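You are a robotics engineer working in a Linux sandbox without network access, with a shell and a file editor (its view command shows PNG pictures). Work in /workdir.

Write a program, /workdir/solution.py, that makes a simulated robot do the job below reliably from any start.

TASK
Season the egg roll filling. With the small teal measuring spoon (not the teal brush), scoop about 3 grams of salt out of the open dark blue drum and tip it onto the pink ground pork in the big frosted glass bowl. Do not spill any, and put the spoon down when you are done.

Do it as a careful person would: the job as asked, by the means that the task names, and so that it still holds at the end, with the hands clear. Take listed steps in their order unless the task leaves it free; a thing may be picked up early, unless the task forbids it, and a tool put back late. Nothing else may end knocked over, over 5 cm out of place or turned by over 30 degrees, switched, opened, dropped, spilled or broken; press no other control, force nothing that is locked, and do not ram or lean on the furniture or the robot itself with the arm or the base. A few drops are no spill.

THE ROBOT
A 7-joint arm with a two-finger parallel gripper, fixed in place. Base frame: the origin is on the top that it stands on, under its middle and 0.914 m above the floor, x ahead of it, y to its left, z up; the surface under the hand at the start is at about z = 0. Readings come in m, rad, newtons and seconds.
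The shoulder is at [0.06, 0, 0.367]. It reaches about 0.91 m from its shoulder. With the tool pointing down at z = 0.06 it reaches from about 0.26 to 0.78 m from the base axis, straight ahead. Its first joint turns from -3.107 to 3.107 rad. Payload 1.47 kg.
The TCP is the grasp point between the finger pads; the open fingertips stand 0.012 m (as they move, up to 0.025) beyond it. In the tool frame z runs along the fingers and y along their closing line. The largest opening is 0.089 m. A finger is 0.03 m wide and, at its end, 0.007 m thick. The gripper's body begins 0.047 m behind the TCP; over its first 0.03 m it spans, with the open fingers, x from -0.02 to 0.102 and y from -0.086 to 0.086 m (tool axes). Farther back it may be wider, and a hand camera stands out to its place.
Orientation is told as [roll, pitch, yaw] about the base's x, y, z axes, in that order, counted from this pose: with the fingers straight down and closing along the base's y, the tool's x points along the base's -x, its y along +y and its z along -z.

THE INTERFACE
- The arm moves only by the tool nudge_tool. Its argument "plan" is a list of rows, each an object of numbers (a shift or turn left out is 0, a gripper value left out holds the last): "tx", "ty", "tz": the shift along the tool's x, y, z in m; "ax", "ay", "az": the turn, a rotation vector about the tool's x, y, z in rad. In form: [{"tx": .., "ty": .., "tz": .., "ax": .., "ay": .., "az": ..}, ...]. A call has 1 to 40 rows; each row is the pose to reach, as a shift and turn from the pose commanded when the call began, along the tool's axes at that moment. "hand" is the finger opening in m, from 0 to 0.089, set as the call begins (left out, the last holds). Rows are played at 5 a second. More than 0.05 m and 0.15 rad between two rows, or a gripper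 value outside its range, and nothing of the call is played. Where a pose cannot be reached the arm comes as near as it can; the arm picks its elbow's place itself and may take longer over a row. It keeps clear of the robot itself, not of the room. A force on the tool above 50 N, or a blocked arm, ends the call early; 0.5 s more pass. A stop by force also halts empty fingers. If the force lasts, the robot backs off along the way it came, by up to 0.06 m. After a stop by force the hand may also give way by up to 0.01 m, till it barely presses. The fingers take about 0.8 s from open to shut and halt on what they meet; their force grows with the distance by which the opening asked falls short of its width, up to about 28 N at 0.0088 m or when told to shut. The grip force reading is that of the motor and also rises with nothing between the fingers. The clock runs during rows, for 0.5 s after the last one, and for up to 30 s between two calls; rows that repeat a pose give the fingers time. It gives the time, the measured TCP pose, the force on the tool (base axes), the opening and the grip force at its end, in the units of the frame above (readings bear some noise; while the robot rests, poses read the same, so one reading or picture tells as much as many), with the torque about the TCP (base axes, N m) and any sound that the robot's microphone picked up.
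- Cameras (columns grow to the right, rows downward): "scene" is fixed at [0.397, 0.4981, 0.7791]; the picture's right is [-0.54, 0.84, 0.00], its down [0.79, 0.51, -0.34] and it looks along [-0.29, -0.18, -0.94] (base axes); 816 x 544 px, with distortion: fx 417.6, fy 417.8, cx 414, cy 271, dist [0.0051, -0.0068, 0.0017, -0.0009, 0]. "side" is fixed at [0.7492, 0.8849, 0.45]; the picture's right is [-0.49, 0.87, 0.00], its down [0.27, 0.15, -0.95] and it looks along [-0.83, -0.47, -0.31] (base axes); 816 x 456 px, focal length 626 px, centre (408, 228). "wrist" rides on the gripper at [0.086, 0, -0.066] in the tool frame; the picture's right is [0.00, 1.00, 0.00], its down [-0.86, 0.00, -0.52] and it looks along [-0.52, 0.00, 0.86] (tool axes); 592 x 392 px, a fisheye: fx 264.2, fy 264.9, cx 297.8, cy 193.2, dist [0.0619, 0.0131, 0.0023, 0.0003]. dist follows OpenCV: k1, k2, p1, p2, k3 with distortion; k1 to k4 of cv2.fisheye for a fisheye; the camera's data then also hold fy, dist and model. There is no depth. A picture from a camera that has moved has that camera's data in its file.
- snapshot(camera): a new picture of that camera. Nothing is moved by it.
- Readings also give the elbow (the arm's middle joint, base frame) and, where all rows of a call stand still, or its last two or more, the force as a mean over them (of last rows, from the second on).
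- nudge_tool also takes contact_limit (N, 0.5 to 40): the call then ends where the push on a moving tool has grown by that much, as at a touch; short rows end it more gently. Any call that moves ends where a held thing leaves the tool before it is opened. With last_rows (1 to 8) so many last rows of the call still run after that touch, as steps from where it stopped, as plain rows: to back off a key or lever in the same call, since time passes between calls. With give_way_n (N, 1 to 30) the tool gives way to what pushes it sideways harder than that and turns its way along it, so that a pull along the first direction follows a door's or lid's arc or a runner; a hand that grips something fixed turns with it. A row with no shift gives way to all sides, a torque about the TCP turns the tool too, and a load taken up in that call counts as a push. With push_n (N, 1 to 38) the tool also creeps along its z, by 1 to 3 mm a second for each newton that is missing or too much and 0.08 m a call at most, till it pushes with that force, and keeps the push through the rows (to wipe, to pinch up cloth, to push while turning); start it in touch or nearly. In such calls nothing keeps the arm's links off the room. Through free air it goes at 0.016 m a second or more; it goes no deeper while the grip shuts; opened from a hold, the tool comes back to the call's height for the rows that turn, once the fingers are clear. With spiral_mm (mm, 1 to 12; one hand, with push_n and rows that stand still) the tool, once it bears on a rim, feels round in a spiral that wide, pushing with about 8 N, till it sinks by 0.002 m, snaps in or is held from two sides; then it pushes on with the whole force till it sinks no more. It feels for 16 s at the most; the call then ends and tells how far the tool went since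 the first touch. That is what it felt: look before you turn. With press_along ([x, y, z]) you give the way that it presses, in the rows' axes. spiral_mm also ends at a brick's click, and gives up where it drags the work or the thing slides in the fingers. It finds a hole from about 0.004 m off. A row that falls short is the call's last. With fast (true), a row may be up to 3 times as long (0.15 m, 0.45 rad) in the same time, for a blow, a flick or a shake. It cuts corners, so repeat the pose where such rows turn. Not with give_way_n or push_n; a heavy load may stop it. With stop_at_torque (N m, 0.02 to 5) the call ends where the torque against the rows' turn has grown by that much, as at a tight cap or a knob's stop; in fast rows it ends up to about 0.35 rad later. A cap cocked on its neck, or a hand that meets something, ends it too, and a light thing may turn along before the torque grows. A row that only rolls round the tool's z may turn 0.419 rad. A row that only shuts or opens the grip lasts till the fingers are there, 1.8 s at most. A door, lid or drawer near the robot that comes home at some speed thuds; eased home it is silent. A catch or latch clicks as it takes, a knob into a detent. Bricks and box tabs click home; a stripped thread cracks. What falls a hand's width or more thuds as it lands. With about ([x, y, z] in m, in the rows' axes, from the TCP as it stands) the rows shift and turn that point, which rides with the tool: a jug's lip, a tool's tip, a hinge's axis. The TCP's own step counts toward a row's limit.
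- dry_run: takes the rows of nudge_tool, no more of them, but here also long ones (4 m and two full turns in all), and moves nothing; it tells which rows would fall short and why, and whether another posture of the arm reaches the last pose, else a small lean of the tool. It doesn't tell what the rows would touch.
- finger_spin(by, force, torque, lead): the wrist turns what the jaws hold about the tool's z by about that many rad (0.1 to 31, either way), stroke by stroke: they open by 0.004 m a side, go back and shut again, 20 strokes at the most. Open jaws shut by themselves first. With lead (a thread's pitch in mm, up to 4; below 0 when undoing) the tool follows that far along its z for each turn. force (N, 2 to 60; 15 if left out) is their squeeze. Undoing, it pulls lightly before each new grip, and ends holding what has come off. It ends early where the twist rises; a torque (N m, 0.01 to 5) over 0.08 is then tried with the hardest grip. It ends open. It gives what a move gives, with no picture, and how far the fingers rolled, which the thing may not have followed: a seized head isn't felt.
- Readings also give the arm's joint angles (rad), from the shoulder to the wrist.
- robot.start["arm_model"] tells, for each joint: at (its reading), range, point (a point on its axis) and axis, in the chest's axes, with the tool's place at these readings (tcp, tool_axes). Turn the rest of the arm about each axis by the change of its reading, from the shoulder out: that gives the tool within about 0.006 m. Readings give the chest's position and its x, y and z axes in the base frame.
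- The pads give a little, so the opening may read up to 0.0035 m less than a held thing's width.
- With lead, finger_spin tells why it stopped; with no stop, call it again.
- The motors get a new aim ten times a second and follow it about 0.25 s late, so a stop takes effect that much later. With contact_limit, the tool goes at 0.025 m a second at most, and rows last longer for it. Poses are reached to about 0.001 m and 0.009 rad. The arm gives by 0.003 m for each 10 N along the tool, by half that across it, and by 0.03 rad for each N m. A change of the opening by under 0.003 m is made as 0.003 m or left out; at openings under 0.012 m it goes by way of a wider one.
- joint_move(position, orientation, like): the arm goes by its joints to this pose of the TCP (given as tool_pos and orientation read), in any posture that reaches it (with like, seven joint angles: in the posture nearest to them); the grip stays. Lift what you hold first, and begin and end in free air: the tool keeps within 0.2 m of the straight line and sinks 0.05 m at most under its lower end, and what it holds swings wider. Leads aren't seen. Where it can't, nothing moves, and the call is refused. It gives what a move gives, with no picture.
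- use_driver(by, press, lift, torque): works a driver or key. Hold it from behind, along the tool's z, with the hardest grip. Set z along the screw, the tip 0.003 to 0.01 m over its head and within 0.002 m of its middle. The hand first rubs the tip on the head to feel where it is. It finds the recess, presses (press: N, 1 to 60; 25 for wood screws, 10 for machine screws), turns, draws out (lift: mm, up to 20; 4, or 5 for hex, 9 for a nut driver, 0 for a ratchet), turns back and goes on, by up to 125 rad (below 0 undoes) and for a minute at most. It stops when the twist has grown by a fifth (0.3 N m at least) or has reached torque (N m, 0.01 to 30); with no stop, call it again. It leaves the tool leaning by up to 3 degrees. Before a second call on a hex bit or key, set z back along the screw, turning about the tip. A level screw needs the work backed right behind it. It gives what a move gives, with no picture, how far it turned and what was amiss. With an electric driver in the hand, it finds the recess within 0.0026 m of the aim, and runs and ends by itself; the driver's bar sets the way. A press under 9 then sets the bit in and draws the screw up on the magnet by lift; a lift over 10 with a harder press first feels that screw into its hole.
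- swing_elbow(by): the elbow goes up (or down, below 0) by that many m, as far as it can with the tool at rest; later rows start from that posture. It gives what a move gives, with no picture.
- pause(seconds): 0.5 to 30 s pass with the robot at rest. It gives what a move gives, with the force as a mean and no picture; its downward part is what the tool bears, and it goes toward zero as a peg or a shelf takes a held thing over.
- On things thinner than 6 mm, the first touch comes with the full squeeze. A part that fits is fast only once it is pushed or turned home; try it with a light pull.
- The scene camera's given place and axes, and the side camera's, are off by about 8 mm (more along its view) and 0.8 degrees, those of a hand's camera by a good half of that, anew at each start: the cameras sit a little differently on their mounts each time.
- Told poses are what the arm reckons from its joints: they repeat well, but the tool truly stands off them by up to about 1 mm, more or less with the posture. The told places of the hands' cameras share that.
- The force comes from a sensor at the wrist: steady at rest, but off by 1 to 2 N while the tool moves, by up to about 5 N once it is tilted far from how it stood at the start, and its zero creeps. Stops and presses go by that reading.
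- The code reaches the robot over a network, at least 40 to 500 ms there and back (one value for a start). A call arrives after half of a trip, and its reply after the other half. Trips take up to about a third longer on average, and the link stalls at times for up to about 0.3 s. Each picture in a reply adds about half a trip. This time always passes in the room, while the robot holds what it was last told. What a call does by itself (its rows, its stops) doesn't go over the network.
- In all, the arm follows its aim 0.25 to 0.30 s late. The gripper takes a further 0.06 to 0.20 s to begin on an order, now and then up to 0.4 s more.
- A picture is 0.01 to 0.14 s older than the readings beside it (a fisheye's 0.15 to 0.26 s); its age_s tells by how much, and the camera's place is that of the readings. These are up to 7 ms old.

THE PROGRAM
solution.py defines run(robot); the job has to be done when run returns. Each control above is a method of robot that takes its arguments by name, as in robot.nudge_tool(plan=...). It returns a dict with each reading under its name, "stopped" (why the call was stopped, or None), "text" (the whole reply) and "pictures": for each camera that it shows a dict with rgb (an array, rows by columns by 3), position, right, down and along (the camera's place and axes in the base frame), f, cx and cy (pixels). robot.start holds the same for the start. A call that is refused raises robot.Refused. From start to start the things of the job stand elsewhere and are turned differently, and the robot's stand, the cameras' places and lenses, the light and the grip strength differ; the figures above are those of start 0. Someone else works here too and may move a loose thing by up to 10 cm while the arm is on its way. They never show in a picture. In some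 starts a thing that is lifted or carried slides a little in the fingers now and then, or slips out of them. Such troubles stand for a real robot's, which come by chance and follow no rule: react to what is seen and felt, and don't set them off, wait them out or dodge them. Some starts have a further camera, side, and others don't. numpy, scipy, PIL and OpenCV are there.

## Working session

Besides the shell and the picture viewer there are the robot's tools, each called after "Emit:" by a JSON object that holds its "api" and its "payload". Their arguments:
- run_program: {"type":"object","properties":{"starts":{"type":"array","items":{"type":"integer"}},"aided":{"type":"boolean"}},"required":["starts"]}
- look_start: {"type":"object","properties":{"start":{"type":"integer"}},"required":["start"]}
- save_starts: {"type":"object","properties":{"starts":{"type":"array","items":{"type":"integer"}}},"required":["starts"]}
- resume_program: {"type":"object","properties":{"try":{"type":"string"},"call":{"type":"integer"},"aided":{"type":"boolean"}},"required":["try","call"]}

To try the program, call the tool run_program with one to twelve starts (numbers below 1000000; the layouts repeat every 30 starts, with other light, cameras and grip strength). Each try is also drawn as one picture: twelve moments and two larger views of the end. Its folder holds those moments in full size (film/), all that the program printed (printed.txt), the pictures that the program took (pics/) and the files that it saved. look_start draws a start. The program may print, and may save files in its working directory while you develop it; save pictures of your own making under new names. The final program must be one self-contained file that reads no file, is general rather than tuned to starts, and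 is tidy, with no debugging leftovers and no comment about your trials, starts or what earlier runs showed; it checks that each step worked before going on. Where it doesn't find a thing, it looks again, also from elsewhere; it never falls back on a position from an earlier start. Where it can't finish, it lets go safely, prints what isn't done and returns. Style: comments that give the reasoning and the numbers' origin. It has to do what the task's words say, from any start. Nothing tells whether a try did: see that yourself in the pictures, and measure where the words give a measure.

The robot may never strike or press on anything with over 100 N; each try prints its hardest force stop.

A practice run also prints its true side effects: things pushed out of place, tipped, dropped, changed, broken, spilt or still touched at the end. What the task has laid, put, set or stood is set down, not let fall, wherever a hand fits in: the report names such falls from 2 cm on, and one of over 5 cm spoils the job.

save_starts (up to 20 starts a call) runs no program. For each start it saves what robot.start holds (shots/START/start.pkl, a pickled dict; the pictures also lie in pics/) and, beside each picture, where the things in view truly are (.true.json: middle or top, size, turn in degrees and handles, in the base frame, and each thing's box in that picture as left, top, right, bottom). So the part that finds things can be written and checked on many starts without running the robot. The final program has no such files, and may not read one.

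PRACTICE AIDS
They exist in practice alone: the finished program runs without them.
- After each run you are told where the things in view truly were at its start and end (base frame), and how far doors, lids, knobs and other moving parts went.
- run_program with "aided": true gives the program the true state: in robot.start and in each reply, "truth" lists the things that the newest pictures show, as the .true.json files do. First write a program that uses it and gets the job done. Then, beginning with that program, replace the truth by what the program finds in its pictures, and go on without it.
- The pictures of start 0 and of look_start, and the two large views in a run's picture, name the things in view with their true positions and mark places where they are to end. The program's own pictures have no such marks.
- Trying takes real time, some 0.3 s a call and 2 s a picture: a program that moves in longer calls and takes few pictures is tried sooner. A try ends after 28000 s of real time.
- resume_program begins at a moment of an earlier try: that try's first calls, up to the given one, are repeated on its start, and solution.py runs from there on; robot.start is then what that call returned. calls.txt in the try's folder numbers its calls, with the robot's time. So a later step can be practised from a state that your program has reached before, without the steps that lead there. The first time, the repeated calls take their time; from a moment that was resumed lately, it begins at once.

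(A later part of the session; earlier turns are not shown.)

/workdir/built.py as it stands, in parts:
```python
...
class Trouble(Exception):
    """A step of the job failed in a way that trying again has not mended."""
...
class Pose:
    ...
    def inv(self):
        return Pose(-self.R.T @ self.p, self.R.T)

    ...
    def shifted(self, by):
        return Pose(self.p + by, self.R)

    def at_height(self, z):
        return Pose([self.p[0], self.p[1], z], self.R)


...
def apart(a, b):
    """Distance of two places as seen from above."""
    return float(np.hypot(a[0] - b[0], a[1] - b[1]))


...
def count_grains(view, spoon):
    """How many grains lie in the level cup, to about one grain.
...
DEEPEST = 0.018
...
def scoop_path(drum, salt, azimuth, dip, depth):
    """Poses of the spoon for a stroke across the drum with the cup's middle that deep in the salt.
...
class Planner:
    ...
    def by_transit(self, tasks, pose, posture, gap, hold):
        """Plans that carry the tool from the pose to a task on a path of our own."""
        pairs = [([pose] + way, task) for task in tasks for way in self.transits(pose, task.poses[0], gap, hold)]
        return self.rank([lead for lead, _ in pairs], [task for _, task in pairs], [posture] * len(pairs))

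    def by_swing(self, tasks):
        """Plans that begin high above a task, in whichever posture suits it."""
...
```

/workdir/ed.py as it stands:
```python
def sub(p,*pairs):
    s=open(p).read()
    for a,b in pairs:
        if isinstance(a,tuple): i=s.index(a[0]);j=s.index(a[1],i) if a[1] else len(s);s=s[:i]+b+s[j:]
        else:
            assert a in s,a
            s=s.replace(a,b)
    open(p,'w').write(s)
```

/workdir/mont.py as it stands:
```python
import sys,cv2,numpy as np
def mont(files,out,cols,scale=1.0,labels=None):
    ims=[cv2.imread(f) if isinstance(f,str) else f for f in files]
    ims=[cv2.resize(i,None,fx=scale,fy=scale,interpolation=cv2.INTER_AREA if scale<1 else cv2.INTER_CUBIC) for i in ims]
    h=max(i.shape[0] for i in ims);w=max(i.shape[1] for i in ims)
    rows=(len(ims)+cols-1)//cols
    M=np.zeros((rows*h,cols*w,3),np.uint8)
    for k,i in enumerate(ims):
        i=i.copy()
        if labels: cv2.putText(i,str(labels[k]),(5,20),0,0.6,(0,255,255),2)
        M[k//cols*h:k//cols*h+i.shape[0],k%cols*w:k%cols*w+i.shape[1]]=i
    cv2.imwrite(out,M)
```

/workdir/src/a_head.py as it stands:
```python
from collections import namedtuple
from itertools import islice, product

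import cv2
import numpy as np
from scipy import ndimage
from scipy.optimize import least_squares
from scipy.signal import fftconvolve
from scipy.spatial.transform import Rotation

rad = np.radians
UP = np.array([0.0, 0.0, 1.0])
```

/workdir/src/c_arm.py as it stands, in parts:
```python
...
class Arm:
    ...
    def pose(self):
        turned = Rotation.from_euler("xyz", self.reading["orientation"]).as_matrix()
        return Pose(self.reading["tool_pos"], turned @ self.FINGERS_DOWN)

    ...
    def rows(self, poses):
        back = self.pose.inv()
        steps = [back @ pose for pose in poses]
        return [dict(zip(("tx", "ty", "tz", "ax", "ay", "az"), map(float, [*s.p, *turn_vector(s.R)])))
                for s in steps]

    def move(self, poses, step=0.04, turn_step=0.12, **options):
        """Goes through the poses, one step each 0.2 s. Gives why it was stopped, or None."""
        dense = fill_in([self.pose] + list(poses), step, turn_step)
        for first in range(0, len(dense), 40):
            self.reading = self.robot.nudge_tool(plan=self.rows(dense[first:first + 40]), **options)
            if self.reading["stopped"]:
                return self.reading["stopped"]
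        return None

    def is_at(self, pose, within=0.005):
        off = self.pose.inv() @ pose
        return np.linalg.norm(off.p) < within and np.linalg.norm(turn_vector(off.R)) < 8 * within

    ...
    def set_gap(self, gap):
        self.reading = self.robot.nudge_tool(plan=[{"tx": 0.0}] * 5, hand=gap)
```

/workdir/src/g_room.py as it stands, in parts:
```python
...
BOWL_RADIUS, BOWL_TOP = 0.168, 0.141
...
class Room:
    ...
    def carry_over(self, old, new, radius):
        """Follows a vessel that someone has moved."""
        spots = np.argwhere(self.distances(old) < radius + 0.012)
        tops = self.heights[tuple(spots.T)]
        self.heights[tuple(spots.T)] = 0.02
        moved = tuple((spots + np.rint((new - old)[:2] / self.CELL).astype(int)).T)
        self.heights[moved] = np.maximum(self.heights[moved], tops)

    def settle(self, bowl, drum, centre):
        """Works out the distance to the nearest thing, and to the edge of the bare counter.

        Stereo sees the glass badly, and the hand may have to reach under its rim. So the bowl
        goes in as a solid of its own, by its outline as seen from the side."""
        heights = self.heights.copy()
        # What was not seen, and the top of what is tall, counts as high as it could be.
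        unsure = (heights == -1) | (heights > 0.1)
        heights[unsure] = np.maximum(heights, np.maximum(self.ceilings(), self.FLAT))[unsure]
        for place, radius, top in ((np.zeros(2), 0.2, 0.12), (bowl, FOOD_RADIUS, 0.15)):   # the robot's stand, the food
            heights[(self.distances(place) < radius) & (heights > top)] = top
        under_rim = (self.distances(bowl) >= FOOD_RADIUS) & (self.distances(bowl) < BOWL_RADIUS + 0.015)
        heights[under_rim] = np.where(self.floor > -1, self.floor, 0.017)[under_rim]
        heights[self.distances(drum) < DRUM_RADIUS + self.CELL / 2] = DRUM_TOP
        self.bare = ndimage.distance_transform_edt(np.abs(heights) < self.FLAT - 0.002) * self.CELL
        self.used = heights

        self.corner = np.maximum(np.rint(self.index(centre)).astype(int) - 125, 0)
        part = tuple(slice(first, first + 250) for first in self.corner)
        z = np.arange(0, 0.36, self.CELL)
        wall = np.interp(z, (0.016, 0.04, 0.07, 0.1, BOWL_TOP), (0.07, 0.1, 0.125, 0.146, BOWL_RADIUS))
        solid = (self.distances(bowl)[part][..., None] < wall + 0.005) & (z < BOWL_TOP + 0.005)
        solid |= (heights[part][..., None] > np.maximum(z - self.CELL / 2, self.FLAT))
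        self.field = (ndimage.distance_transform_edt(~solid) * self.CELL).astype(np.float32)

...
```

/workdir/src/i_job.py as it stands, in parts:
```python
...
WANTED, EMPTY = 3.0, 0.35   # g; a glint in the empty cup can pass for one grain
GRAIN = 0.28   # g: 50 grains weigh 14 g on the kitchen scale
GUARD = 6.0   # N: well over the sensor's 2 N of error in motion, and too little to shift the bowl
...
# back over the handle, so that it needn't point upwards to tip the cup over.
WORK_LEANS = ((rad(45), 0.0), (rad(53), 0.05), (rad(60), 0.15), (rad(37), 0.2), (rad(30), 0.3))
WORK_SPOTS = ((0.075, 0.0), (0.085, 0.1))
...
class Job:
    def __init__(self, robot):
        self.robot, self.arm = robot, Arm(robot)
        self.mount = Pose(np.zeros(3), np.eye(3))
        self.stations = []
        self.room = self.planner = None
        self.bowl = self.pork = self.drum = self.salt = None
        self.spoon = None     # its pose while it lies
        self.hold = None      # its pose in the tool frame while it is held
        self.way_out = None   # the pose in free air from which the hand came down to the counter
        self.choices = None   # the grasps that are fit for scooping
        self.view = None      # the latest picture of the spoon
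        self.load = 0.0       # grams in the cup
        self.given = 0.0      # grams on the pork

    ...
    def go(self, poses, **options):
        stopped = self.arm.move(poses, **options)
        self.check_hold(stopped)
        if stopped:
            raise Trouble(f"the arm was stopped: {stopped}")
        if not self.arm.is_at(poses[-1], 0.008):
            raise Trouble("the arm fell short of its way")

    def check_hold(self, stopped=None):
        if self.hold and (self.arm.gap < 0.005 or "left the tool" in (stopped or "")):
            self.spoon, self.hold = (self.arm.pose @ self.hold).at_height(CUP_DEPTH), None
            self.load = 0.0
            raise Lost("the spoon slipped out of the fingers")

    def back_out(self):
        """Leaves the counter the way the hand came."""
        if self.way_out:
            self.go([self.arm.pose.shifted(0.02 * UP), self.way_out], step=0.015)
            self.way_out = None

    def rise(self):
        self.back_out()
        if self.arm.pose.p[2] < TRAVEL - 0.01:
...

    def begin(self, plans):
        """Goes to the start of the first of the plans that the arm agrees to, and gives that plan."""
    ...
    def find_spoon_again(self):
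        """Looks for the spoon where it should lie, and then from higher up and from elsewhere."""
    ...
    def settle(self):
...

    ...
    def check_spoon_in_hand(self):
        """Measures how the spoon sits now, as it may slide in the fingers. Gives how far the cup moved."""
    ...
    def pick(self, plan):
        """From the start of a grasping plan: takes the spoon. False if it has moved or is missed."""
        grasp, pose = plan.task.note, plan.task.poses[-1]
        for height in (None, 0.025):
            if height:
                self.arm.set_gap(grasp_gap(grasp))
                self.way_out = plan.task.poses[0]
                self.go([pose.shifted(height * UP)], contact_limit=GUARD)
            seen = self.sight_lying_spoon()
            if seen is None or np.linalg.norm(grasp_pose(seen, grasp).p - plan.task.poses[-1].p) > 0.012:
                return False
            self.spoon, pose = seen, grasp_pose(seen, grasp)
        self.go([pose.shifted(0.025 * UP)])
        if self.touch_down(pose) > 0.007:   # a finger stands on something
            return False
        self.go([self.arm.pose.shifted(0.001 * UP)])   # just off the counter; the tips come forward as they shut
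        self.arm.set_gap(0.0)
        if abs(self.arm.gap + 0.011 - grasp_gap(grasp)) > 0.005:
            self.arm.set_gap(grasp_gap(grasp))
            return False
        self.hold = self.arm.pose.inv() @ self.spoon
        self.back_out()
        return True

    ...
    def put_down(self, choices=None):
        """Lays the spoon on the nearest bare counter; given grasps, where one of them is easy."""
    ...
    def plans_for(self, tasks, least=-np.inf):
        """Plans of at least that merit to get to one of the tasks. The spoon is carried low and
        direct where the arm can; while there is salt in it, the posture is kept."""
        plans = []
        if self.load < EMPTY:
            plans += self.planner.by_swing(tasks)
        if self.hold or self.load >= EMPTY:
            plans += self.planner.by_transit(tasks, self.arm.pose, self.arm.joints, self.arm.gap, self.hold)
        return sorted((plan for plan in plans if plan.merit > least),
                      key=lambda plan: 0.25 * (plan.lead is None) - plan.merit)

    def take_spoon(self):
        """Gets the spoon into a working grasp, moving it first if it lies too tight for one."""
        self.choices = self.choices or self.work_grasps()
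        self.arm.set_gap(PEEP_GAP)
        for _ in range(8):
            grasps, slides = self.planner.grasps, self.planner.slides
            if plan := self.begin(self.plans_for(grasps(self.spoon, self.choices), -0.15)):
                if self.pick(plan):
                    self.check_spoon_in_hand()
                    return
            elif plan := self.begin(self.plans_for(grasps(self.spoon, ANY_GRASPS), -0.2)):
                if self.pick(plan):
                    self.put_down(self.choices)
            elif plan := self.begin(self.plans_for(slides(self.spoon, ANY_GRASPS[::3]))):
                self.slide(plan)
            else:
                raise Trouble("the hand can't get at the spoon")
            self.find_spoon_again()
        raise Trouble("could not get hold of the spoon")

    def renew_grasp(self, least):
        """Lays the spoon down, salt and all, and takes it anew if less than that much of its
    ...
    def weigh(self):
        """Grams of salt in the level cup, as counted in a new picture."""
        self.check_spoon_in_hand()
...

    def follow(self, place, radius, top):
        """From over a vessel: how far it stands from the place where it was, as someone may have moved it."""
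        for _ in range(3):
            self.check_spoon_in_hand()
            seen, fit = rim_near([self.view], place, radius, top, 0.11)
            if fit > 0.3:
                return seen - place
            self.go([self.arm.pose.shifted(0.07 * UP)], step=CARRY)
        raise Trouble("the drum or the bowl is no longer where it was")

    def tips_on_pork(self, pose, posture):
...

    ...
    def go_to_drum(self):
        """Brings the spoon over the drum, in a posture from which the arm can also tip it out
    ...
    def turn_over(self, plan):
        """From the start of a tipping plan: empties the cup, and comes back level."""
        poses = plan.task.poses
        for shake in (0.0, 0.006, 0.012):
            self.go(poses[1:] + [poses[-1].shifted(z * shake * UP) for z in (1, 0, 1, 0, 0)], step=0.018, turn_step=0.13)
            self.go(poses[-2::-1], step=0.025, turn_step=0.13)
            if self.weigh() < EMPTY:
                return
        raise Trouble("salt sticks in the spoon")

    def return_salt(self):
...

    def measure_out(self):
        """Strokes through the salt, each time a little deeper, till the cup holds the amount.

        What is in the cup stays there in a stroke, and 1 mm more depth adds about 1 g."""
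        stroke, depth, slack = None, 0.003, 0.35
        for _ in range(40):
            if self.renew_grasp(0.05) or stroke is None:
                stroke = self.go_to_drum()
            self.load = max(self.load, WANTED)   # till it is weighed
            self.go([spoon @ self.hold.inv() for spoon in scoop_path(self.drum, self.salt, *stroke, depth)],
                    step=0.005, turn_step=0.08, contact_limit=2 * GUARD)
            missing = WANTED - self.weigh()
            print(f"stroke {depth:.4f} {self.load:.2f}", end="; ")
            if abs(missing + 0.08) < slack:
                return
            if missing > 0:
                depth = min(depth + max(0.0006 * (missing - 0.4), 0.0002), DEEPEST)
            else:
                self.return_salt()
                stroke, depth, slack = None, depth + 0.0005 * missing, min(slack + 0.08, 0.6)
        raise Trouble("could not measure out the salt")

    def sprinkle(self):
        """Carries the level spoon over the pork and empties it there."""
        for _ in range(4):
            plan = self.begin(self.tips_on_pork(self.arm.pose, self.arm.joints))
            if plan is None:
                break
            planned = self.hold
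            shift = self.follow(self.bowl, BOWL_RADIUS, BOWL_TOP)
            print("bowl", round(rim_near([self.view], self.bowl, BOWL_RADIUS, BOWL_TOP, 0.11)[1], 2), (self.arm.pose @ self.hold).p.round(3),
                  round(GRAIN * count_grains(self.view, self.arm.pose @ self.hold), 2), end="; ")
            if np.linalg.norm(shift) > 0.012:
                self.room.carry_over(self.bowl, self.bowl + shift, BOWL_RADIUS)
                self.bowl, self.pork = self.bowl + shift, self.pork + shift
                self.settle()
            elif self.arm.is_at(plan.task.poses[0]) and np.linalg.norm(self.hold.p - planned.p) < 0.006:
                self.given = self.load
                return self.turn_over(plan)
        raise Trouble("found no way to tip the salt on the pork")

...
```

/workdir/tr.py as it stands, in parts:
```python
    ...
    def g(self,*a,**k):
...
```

```bash
cd /workdir && for d in runs/019*; do echo == $d; cat $d/printed.txt | head -c 3500; echo; ls $d; tail -3 $d/calls.txt | cut -c1-200; done; cat dev.py cups.py hv.py pv.py
```

```text
== runs/019_start53
128 survey ; 151 begin ; 162 begin (-0.1, 'swing', [0.0, 3.14, 0.35, -0.17]); 176 touch_down -0.0011; 182 pick True; 202 begin (0.03, 'tr', [0.073, 0.366, 0.012]); 212 touch_down 0.0019; 216 put_down ; 221 find_spoon_again ; 234 begin (0.17, 'swing', [0.08, 0.0, 0.79, 0.0]); 248 touch_down -0.0011; 254 pick True; 275 begin (0.38, 'swing', [1.05, 0.96]); 276 check_spoon_in_hand 0.0083; 276 follow [0.001, -0.001, 0.0]; stroke 0.0030 3.32; 294 begin (0.34, 'tr', None); 296 check_spoon_in_hand 0.0124; 299 follow [0.0, -0.0015, 0.0]; bowl 0.53 [ 0.615 -0.122  0.246] 3.77; 303 begin (0.35, 'tr', None); 307 check_spoon_in_hand 0.003; 307 follow [-0.0015, -0.0015, 0.0]; bowl 0.52 [ 0.623 -0.117  0.249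] 3.44; 312 begin (0.35, 'tr', None); 316 follow [-0.0015, -0.0015, 0.0]; bowl 0.51 [ 0.624 -0.118  0.251] 3.64; 320 begin (0.35, 'tr', None); 324 follow [-0.0015, -0.0015, 0.0]; bowl 0.51 [ 0.625 -0.117  0.251] 3.61; found no way to tip the salt on the pork

calls.txt
film
film.png
pics
printed.txt
solution.py
156 323.4 s nudge_tool
157 324.5 s pause
158 324.7 s snapshot
== runs/019_start60
69 survey ; 92 begin ; 100 begin (0.13, 'swing', [0.03, 0.0, 0.0, -0.17]); 114 touch_down -0.0006; 120 pick True; 132 begin (0.5, 'tr', [0.008, 0.429, 0.012]); 141 touch_down 0.0012; 146 put_down ; 151 find_spoon_again ; 157 begin (0.19, 'swing', [0.08, 0.0, 0.79, 0.0]); 172 touch_down -0.0004; 177 pick True; 178 check_spoon_in_hand 0.0048; 187 begin (0.38, 'tr', [2.62, 0.96]); 188 follow [0.001, 0.0, 0.0]; stroke 0.0030 0.72; 211 check_spoon_in_hand 0.0052; stroke 0.0041 0.69; 222 check_spoon_in_hand 0.0032; stroke 0.0053 0.80; stroke 0.0064 2.40; 246 check_spoon_in_hand 0.0088; stroke 0.0066 2.36; stroke 0.0068 3.15; 264 begin (0.76, 'tr', [0.355, 0.529, 0.012]); 273 touch_down 0.0011; 278 put_down ; 283 find_spoon_again ; 286 begin (0.44, 'tr', [0.08, 0.0, 0.79, 0.0]); 301 touch_down -0.0013; 306 pick !the spoon slipped out of the fingers; 306 renew_grasp !the spoon slipped out of the fingers; the spoon slipped out of the fingers
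313 find_spoon_again ; 321 begin (0.43, 'swing', [0.08, 0.0, 0.79, 0.0]); 335 touch_down -0.0014; 340 pick !the spoon slipped out of the fingers; the spoon slipped out of the fingers
347 find_spoon_again ; 354 begin (0.43, 'swing', [0.08, 0.0, 0.79, 0.0]); 369 touch_down -0.0016; 374 pick True; 383 begin (0.38, 'tr', [2.62, 0.96]); 384 follow [0.0, 0.0, 0.0]; 395 check_spoon_in_hand 0.0029; stroke 0.0030 3.12; 402 begin (0.34, 'tr', None); 403 check_spoon_in_hand 0.0027; 406 follow [0.0015, 0.0, 0.0]; bowl 0.59 [0.066 0.63  0.249] 3.45; 410 begin (0.35, 'tr', None); 411 follow [0.0, 0.0015, 0.0]; bowl 0.31 [0.066 0.628 0.181] 3.23; 440 check_spoon_in_hand 0.0038; 454 turn_over !salt sticks in the spoon; salt sticks in the spoon

calls.txt
film
film.png
pics
printed.txt
solution.py
218 453.3 s nudge_tool
219 454.5 s pause
220 454.7 s snapshot
== runs/019_start68
59 survey ; 86 begin (0.12, 'swing', [0.08, 0.0, 0.52, 0.0]); 100 touch_down -0.0005; 105 pick True; 114 begin (0.38, 'tr', [6.02, 0.96]); 115 follow [-0.001, -0.001, 0.0]; stroke 0.0030 2.28; stroke 0.0032 2.99; 144 begin (-0.04, 'tr', None); 145 check_spoon_in_hand 0.0036; 145 follow [0.0, -0.0015, 0.0]; bowl 0.53 [0.072 0.634 0.279] 3.26; 156 turn_over ; 161 begin (0.04, 'tr', [0.154, 0.528, 0.012]); 169 touch_down 0.0012; 173 put_down ; 178 find_spoon_again ; About 3.0 g of salt are on the pork, and the spoon is put down.

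calls.txt
film
film.png
pics
printed.txt
solution.py
91 175.9 s snapshot
92 177.6 s nudge_tool
93 179.6 s nudge_tool
== runs/019_start74
65 survey ; 87 begin ; 96 begin (0.43, 'swing', [0.05, 3.14, 0.0, 0.0]); 112 touch_down -0.0019; 118 pick True; 134 begin (0.75, 'swing', [0.701, -0.039, 0.012]); 143 touch_down 0.0038; 148 put_down ; 154 find_spoon_again ; 164 begin (0.44, 'swing', [0.08, 0.0, 1.05, 0.0]); 180 touch_down -0.003; 186 pick True; 200 begin (-0.06, 'swing', [6.02, 0.66]); 202 check_spoon_in_hand 0.0029; 202 follow [-0.001, -0.001, 0.0]; stroke 0.0030 0.47; stroke 0.0043 0.72; stroke 0.0054 0.71; stroke 0.0065 0.74; stroke 0.0077 0.75; stroke 0.0088 1.03; stroke 0.0097 1.27; stroke 0.0105 1.39; stroke 0.0112 2.31; stroke 0.0114 2.58; stroke 0.0116 2.41; stroke 0.0118 2.39; 361 check_spoon_in_hand 0.0121; stroke 0.0120 3.15; 368 begin (0.33, 'tr', None); 370 follow [-0.003, 0.003, 0.0]; bowl 0.36 [0.852 0.042 0.18 ] 3.23; 383 turn_over ; 393 begin (-0.03, 'swing', [0.872, -0.112, 0.012]); 402 touch_down 0.0009; 407 put_down ; 413 find_spoon_again ; About 3.1 g of salt are on the pork, and the spoon is put down.

calls.txt
film
film.png
pics
printed.txt
solution.py
167 410.8 s snapshot
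168 412.8 s nudge_tool
169 415.2 s nudge_tool
import glob,json,os,pickle,sys,time,cv2,numpy as np
from mont import mont
np.set_printoptions(precision=4,suppress=True,linewidth=160)
SRC=''.join(open(f).read() for f in sorted(glob.glob('/workdir/src/[a-z]_*.py')))
open('/workdir/built.py','w').write(SRC)
from built import *
def load(f):
    d=json.load(open(f[:-4]+'.json'));d['rgb']=cv2.imread(f)[...,::-1].copy();return d
def start_of(s): return pickle.load(open(f'/workdir/shots/{s%30}/start.pkl','rb'))
def truth_of(s):
    th={}
    for f in glob.glob(f'/workdir/shots/{s%30}/pics/*.true.json'):
        for t in json.load(open(f))['things']: th[t['name']]=t
    return th
def seat_of(s):
    st=start_of(s)
    class R: start=st
    return Arm(R).pose.inv()@View(st['pictures']['wrist']).told
def wrist_views(run,gap=0.089):
    s=int(run.split('start')[-1]);seat=seat_of(s);out=[]
    for f in sorted(glob.glob(run+'/pics/*_wrist.png')):
        v=View(load(f));v.tool=v.told@seat.inv();v.name=os.path.basename(f)[:3]
        v.hide([v.tool.apply(p) for p in finger_parts(gap)+body_parts()[:1]]);out.append(v)
    return s,out
class Fake:
    def __init__(s,st): s.start=st
def replay(run,n=None,first=0):
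    """job with the survey of a run rebuilt from its pictures"""
    f=f'/workdir/v/J{os.path.basename(run)}_{first}.pkl'
    s=int(run.split('start')[-1]);job=Job(Fake(start_of(s)))
    if os.path.exists(f): job.stations,job.mount=pickle.load(open(f,'rb'))
    else:
        calls=[l.split() for l in open(run+'/calls.txt')];names=[c[-1] for c in calls];pat='joint_move pause snapshot nudge_tool pause snapshot nudge_tool pause snapshot'.split()
        at=[i for i in range(first,len(names)) if names[i:i+9]==pat]
        at=[a for k,a in enumerate(at) if a-at[0]<=10*k][:n]
        V=wrist_views(run)[1][1:]
        for a in at:
            job.stations.append([V[names[:a+j].count('snapshot')] for j in (2,5,8)])
        job.mount=align([v for st in job.stations for v in st],job.mount,True)
        pickle.dump((job.stations,job.mount),open(f,'wb'))
    job.find_things();job.salt=job.room.salt_level(job.drum);job.room.take_out(job.spoon);job.settle();return job
def hmap(z):
    im=cv2.applyColorMap(np.clip(np.maximum(z+0.005,0)**0.6*600,0,255).astype(np.uint8),cv2.COLORMAP_TURBO);im[z==-1]=0;return im
def brief(pl,n=2): return [(round(float(p.merit),2),round(float(p.task.cost),2),np.round(p.task.note,2).tolist() if isinstance(p.task.note,tuple) else None) for p in pl[:n]]
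"""cups.py RUN... : rectified close-ups of the held cup, with reading"""
from dev import *
def cups(run,first=0):
    f=f'v/C{os.path.basename(run)}.pkl'
    if os.path.exists(f): return pickle.load(open(f,'rb'))
    s,V=wrist_views(run,0.015);out=[]
    resumed=not os.path.exists(run+"/pics/000_wrist.png")
    try: mount=Pose([0,0,0],np.eye(3)) if resumed else replay(run,4).mount
    except Exception: mount=pickle.load(open(f'v/J{os.path.basename(run)}_0.pkl','rb'))[1]
    sp=Pose([0,0,CUP_DEPTH],spoon_axes(0,REST_DIP));hold=None
    H=[grasp_pose(sp,Grasp(b,0,rad(l),0)).inv()@sp for l in (45,60,30) for b in (.075,.055,.04)]
    for k,v in enumerate(V):
        if k<12 and not resumed: continue
        v.pose=v.told@mount;best=(None,[0])
        if (teal(v)[1][250:330,280:320]>.3).mean()<.3: continue
        for h in ([hold] if hold else [])+H:
            r=fit_spoon([v],v.tool@h,np.array([.01,.003,.004,.03,.08,.03]))
            if r[1][0]>best[1][0]: best=r
            if best[1][0]>.85: break
        if best[1][0]>.6:
            hold=v.tool.inv()@best[0];out.append((k,v,best[0]))
    pickle.dump(out,open(f,'wb'));return out
def crop(v,p,n=150): return v.sample(p.apply(plane_grid([0,0],.0195,.039/n,0)))[0][::-1,::-1,::-1].copy()
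if __name__=='__main__':
    ims=[];L=[]
    for r in sys.argv[1:]:
        for run in sorted(glob.glob('runs/'+r+'*')):
            for k,v,p in cups(run):
                ims.append(crop(v,p,140));L.append(f"{run.split('start')[1]}:{k} {count_grains(v,p):.1f}")
    mont(ims,'v/a.png',10,1,L)
import sys,glob,cv2,numpy as np
from mont import mont
run=glob.glob('runs/'+sys.argv[1]+'*')[0];a=int(sys.argv[2]);b=int(sys.argv[3])
F=sorted(glob.glob(run+'/pics/*_wrist.png'))[a:b]
mont([cv2.imread(f)[40:392,238:358] for f in F],'v/a.png',min(12,len(F)) if len(F)<=24 else 16,1.0 if len(F)<=24 else .8,list(range(a,b)))
import sys,glob
from mont import mont
import os
run=glob.glob('runs/'+sys.argv[1]+'*')[0];a=int(sys.argv[2]);b=int(sys.argv[3]) if len(sys.argv)>3 else 999
sc=float(sys.argv[4]) if len(sys.argv)>4 else 0.8
F=sorted(glob.glob(run+'/pics/*_wrist.png'))[a:b]
mont(F,'v/a.png',int(1500/(592*sc)),sc,[f'{a+i}:'+os.path.basename(f)[:3] for i,f in enumerate(F)]);print(len(F))
```

```bash
cd /workdir && ls runs/019_start68/pics | tail -12; ls runs/019_start68/film; python - <<'E'
import glob,cv2,numpy as np
from mont import mont
ims=[]
for r,ix in (('019_start68',(-3,-2)),('019_start74',(-3,-2))):
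    F=sorted(glob.glob(f'runs/{r}/pics/*_wrist.png'))
    ims+=[cv2.resize(cv2.imread(F[i])[60:392,120:480],None,fx=2,fy=2,interpolation=cv2.INTER_CUBIC) for i in ix]
mont(ims,'v/a.png',2,1.0,['68 before','68 after','74 before','74 after'])
E
```

```text
088_wrist.json
088_wrist.png
093_wrist.json
093_wrist.png
098_wrist.json
098_wrist.png
103_wrist.json
103_wrist.png
108_wrist.json
108_wrist.png
120_wrist.json
120_wrist.png
00_0s.png
01_12s.png
02_24s.png
03_37s.png
04_56s.png
05_87s.png
06_94s.png
07_105s.png
08_124s.png
09_144s.png
10_165s.png
11_180s.png
```

View /workdir/v/a.png

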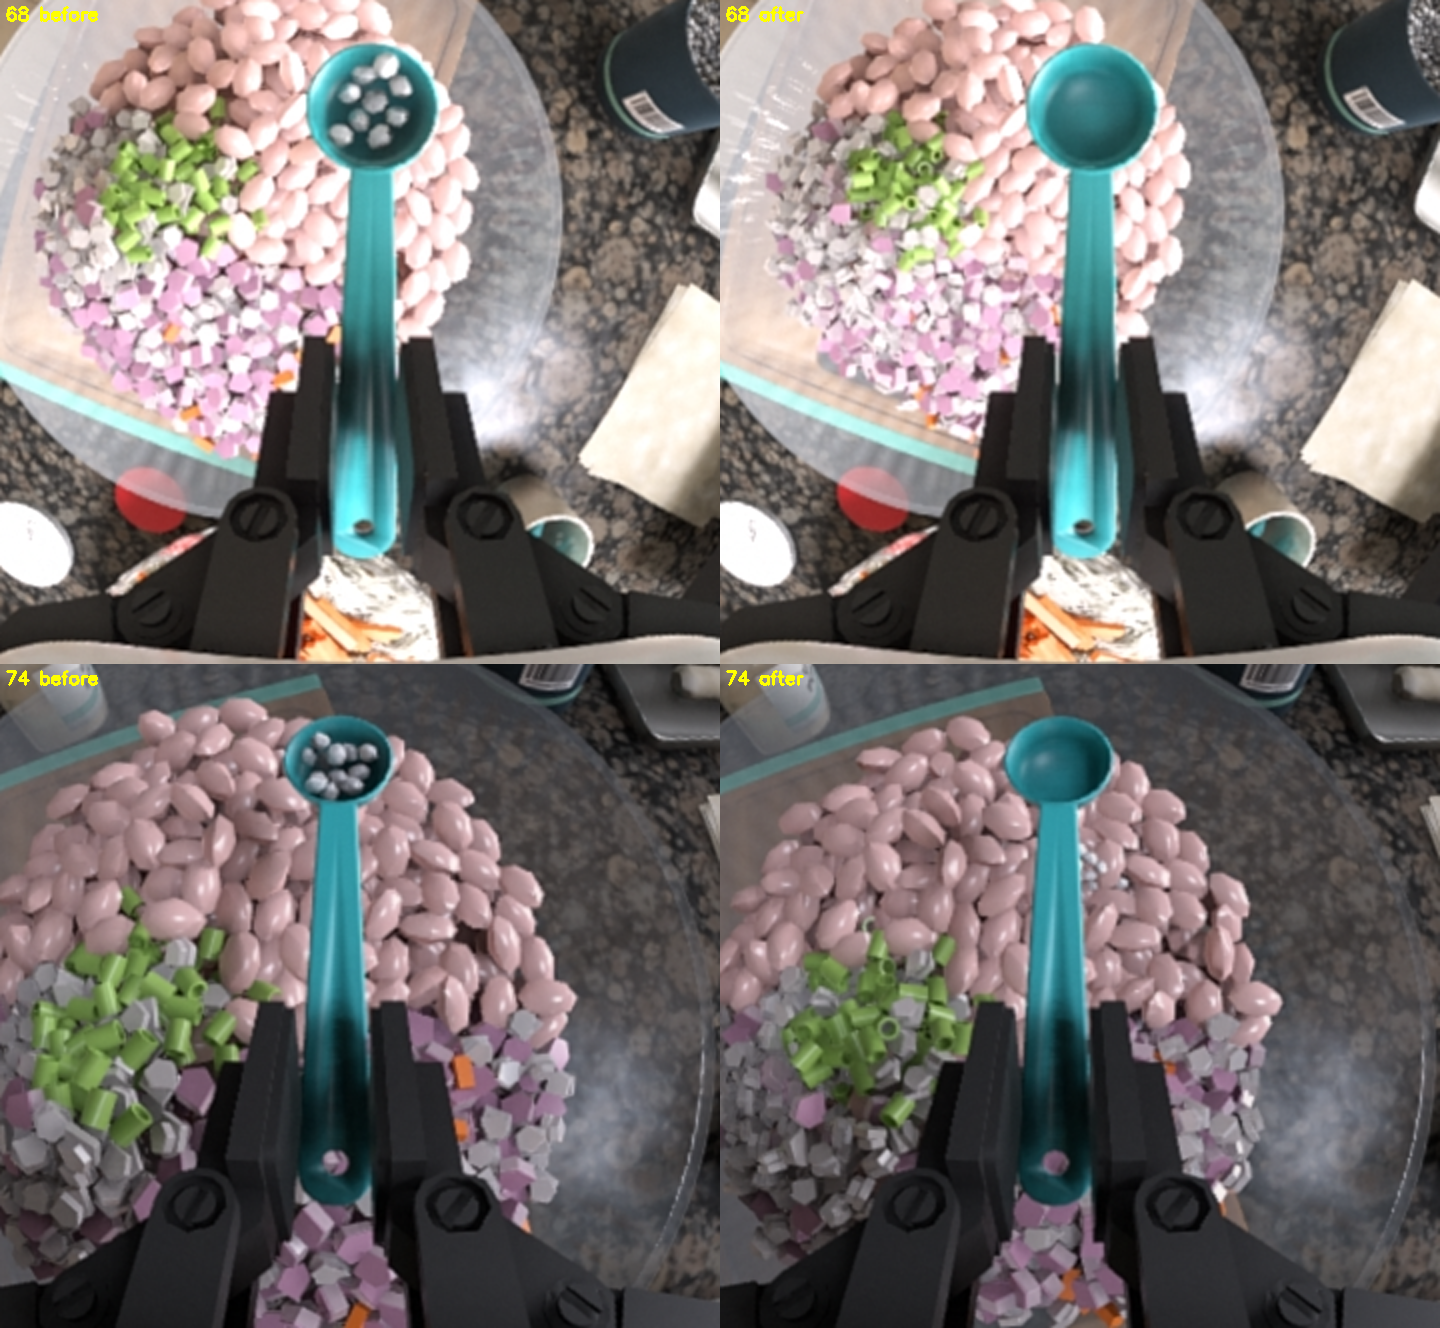

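View /workdir/runs/019_start68/film.png

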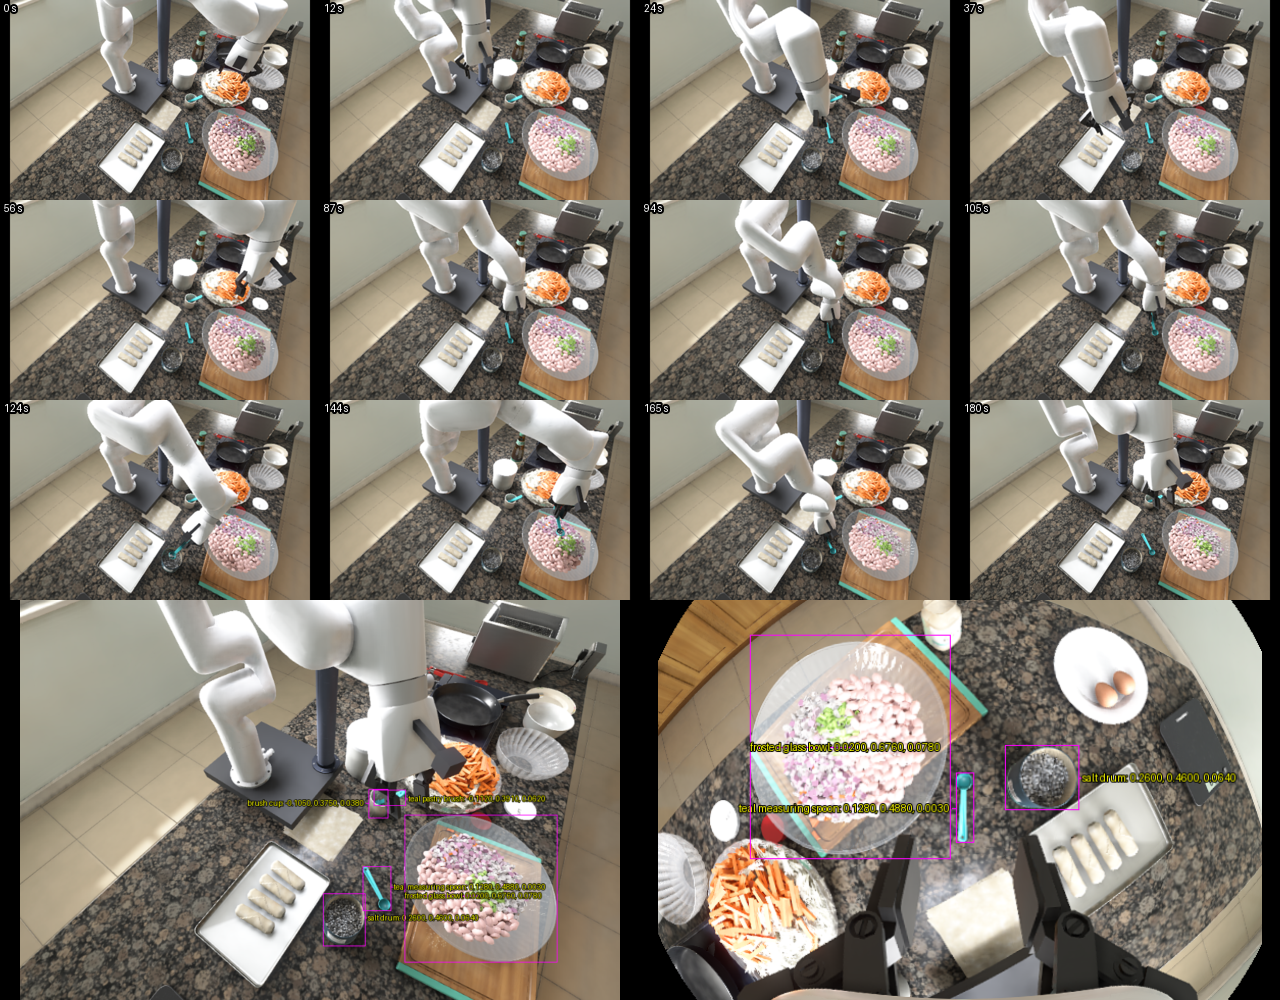

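```bash
cd /workdir && cp -r src src_bak4 && python - <<'E'
from ed import sub
sub('src/c_arm.py',
('''            self.reading = self.robot.nudge_tool(plan=self.rows(dense[first:first + 40]), **options)
            if self.reading''','''            try:
                self.reading = self.robot.nudge_tool(plan=self.rows(dense[first:first + 40]), **options)
            except self.robot.Refused as refusal:
                return str(refusal)
            if self.reading'''))
sub('src/g_room.py',('        self.used = heights\n',''))
sub('src/i_job.py',
('''WORK_LEANS = ((rad(45), 0.0), (rad(53), 0.05), (rad(60), 0.15), (rad(37), 0.2), (rad(30), 0.3))''',
 '''WORK_LEANS = ((rad(45), 0.0), (rad(53), 0.05), (rad(60), 0.15), (rad(38), 0.25))'''),
('''            self.load = 0.0
            raise Lost''','''            raise Lost'''),
('''        self.go([self.arm.pose.shifted(0.001 * UP)])   # just off the counter; the tips come forward as they shut''',
 '''        self.go([self.arm.pose.shifted(0.0025 * UP)])   # off the counter: the tips come forward as they shut'''),
(('''        """Plans of at least that merit''','''        return sorted((plan for'''),
'''        """Plans of at least that merit to get to one of the tasks. The spoon is carried low and
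        direct where the arm can, and never swung by the joints while there is salt in it."""
        plans = []
        if not (self.hold and self.load >= EMPTY):
            plans += self.planner.by_swing(tasks)
        if self.hold or self.load >= EMPTY:
            plans += self.planner.by_transit(tasks, self.arm.pose, self.arm.joints, self.arm.gap, self.hold)
'''),
('''                    self.check_spoon_in_hand()
                    return
''','''                    self.weigh()
                    return
'''),
('''            if fit > 0.3:
''','''            if fit > 0.3 or apart(seen, place) < 0.006:   # from low down, little of the rim is in sight
'''),
(('''    def measure_out(self):''',None),
'''    def measure_out(self):
        """Strokes through the salt, each time a little deeper, till the cup holds the amount.

        What is in the cup stays there in a stroke. Once the cup bites, 1 mm more adds about 1 g."""
        stroke, depth, slack, idle = None, 0.003, 0.3, 0
        for _ in range(40):
            if abs(WANTED - self.load) < slack:
                return
            if self.load > WANTED:
                stroke, depth, slack = None, depth - 0.0005 * (self.load - WANTED), min(slack + 0.08, 0.6)
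                self.return_salt()
            if self.renew_grasp(0.05) or stroke is None:
                stroke = self.go_to_drum()
            before, self.load = self.load, WANTED   # it counts as full till it is weighed
            self.go([spoon @ self.hold.inv() for spoon in scoop_path(self.drum, self.salt, *stroke, depth)],
                    step=0.005, turn_step=0.08, contact_limit=2 * GUARD)
            missing = WANTED - self.weigh()
            print(f"stroke {depth:.4f} {self.load:.2f}", end="; ")
            if missing > 0:
                idle = idle + 1 if self.load < before + GRAIN else 0
                depth = min(depth + max(0.0006 * (missing - 0.4), 0.0002) + 0.0003 * idle, DEEPEST)
        raise Trouble("could not measure out the salt")

    def sprinkle(self):
        """Carries the level spoon over the pork and empties it there."""
        bowl_seen = False
        for _ in range(4):
            plan = self.begin(self.tips_on_pork(self.arm.pose, self.arm.joints))
            if plan is None:
                break
            planned = self.hold
            shift = np.zeros(3) if bowl_seen else self.follow(self.bowl, BOWL_RADIUS, BOWL_TOP)
            bowl_seen = True
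            print("bowl", (self.arm.pose @ self.hold).p.round(3), round(GRAIN * count_grains(self.view, self.arm.pose @ self.hold), 2), end="; ")
            if np.linalg.norm(shift) > 0.012:
                self.room.carry_over(self.bowl, self.bowl + shift, BOWL_RADIUS)
                self.bowl, self.pork = self.bowl + shift, self.pork + shift
                self.settle()
            elif self.arm.is_at(plan.task.poses[0]) and np.linalg.norm(self.hold.p - planned.p) < 0.015:
                self.given = self.given or self.load
                return self.turn_over(plan)
        raise Trouble("found no way to tip the salt on the pork")

    # -- the whole

    def work(self):
        """The job from where it stands, with the spoon lying at a known place."""
        self.take_spoon()
        if not self.given:
            self.measure_out()
        if self.load >= EMPTY:
            self.renew_grasp(0.06)
            self.sprinkle()
        self.put_down()
        self.find_spoon_again()

    def let_go(self):
        """After a mishap: salt back into the drum, the spoon onto the counter, the hand clear."""
        with suppress(Trouble):
            self.back_out()
        with suppress(Trouble):
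            if self.hold and self.load >= EMPTY and not self.given:
                self.return_salt()
        with suppress(Trouble):
            if self.hold:
                self.put_down()
        if self.hold:   # no way was found: lower it onto whatever is below
            self.arm.move([self.arm.pose.at_height(0.0)], step=0.005, contact_limit=3)
            self.spoon, self.hold = self.arm.pose @ self.hold, None
            self.arm.set_gap(self.arm.gap + 0.011)
        self.way_out = None
        with suppress(Trouble):
            self.rise()

    def season(self):
        """Does the job, and takes it up again after mishaps. Gives whether it got to the end.

        A lost spoon is looked for. After other trouble the map is in doubt, so it is made anew."""
        take_stock, surveys = self.survey, 0
        for _ in range(8):
            try:
                take_stock()
                self.work()
                self.rise()
                return True
            except Lost as lost:
                print(f"Mishap: {lost}.")
                take_stock = self.find_spoon_again
            except Trouble as trouble:
                print(f"Mishap: {trouble}.")
                take_stock, surveys = self.survey, surveys + 1
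                if surveys == 3:
                    break
                self.let_go()
        self.let_go()
        return False


def run(robot):
    job = Job(robot)
    if job.season():
        print(f"About {job.given:.1f} g of salt are on the pork, and the spoon is put down.")
    elif job.given:
        print("Not done: the salt is tipped on the pork, but the spoon isn't known to be put down properly.")
    else:
        print("Not done: no salt has been put on the pork.")
'''))
sub('src/a_head.py',('from itertools','from contextlib import suppress\nfrom itertools'))
E
python mk.py tr.py
```

```text
(no output)
```

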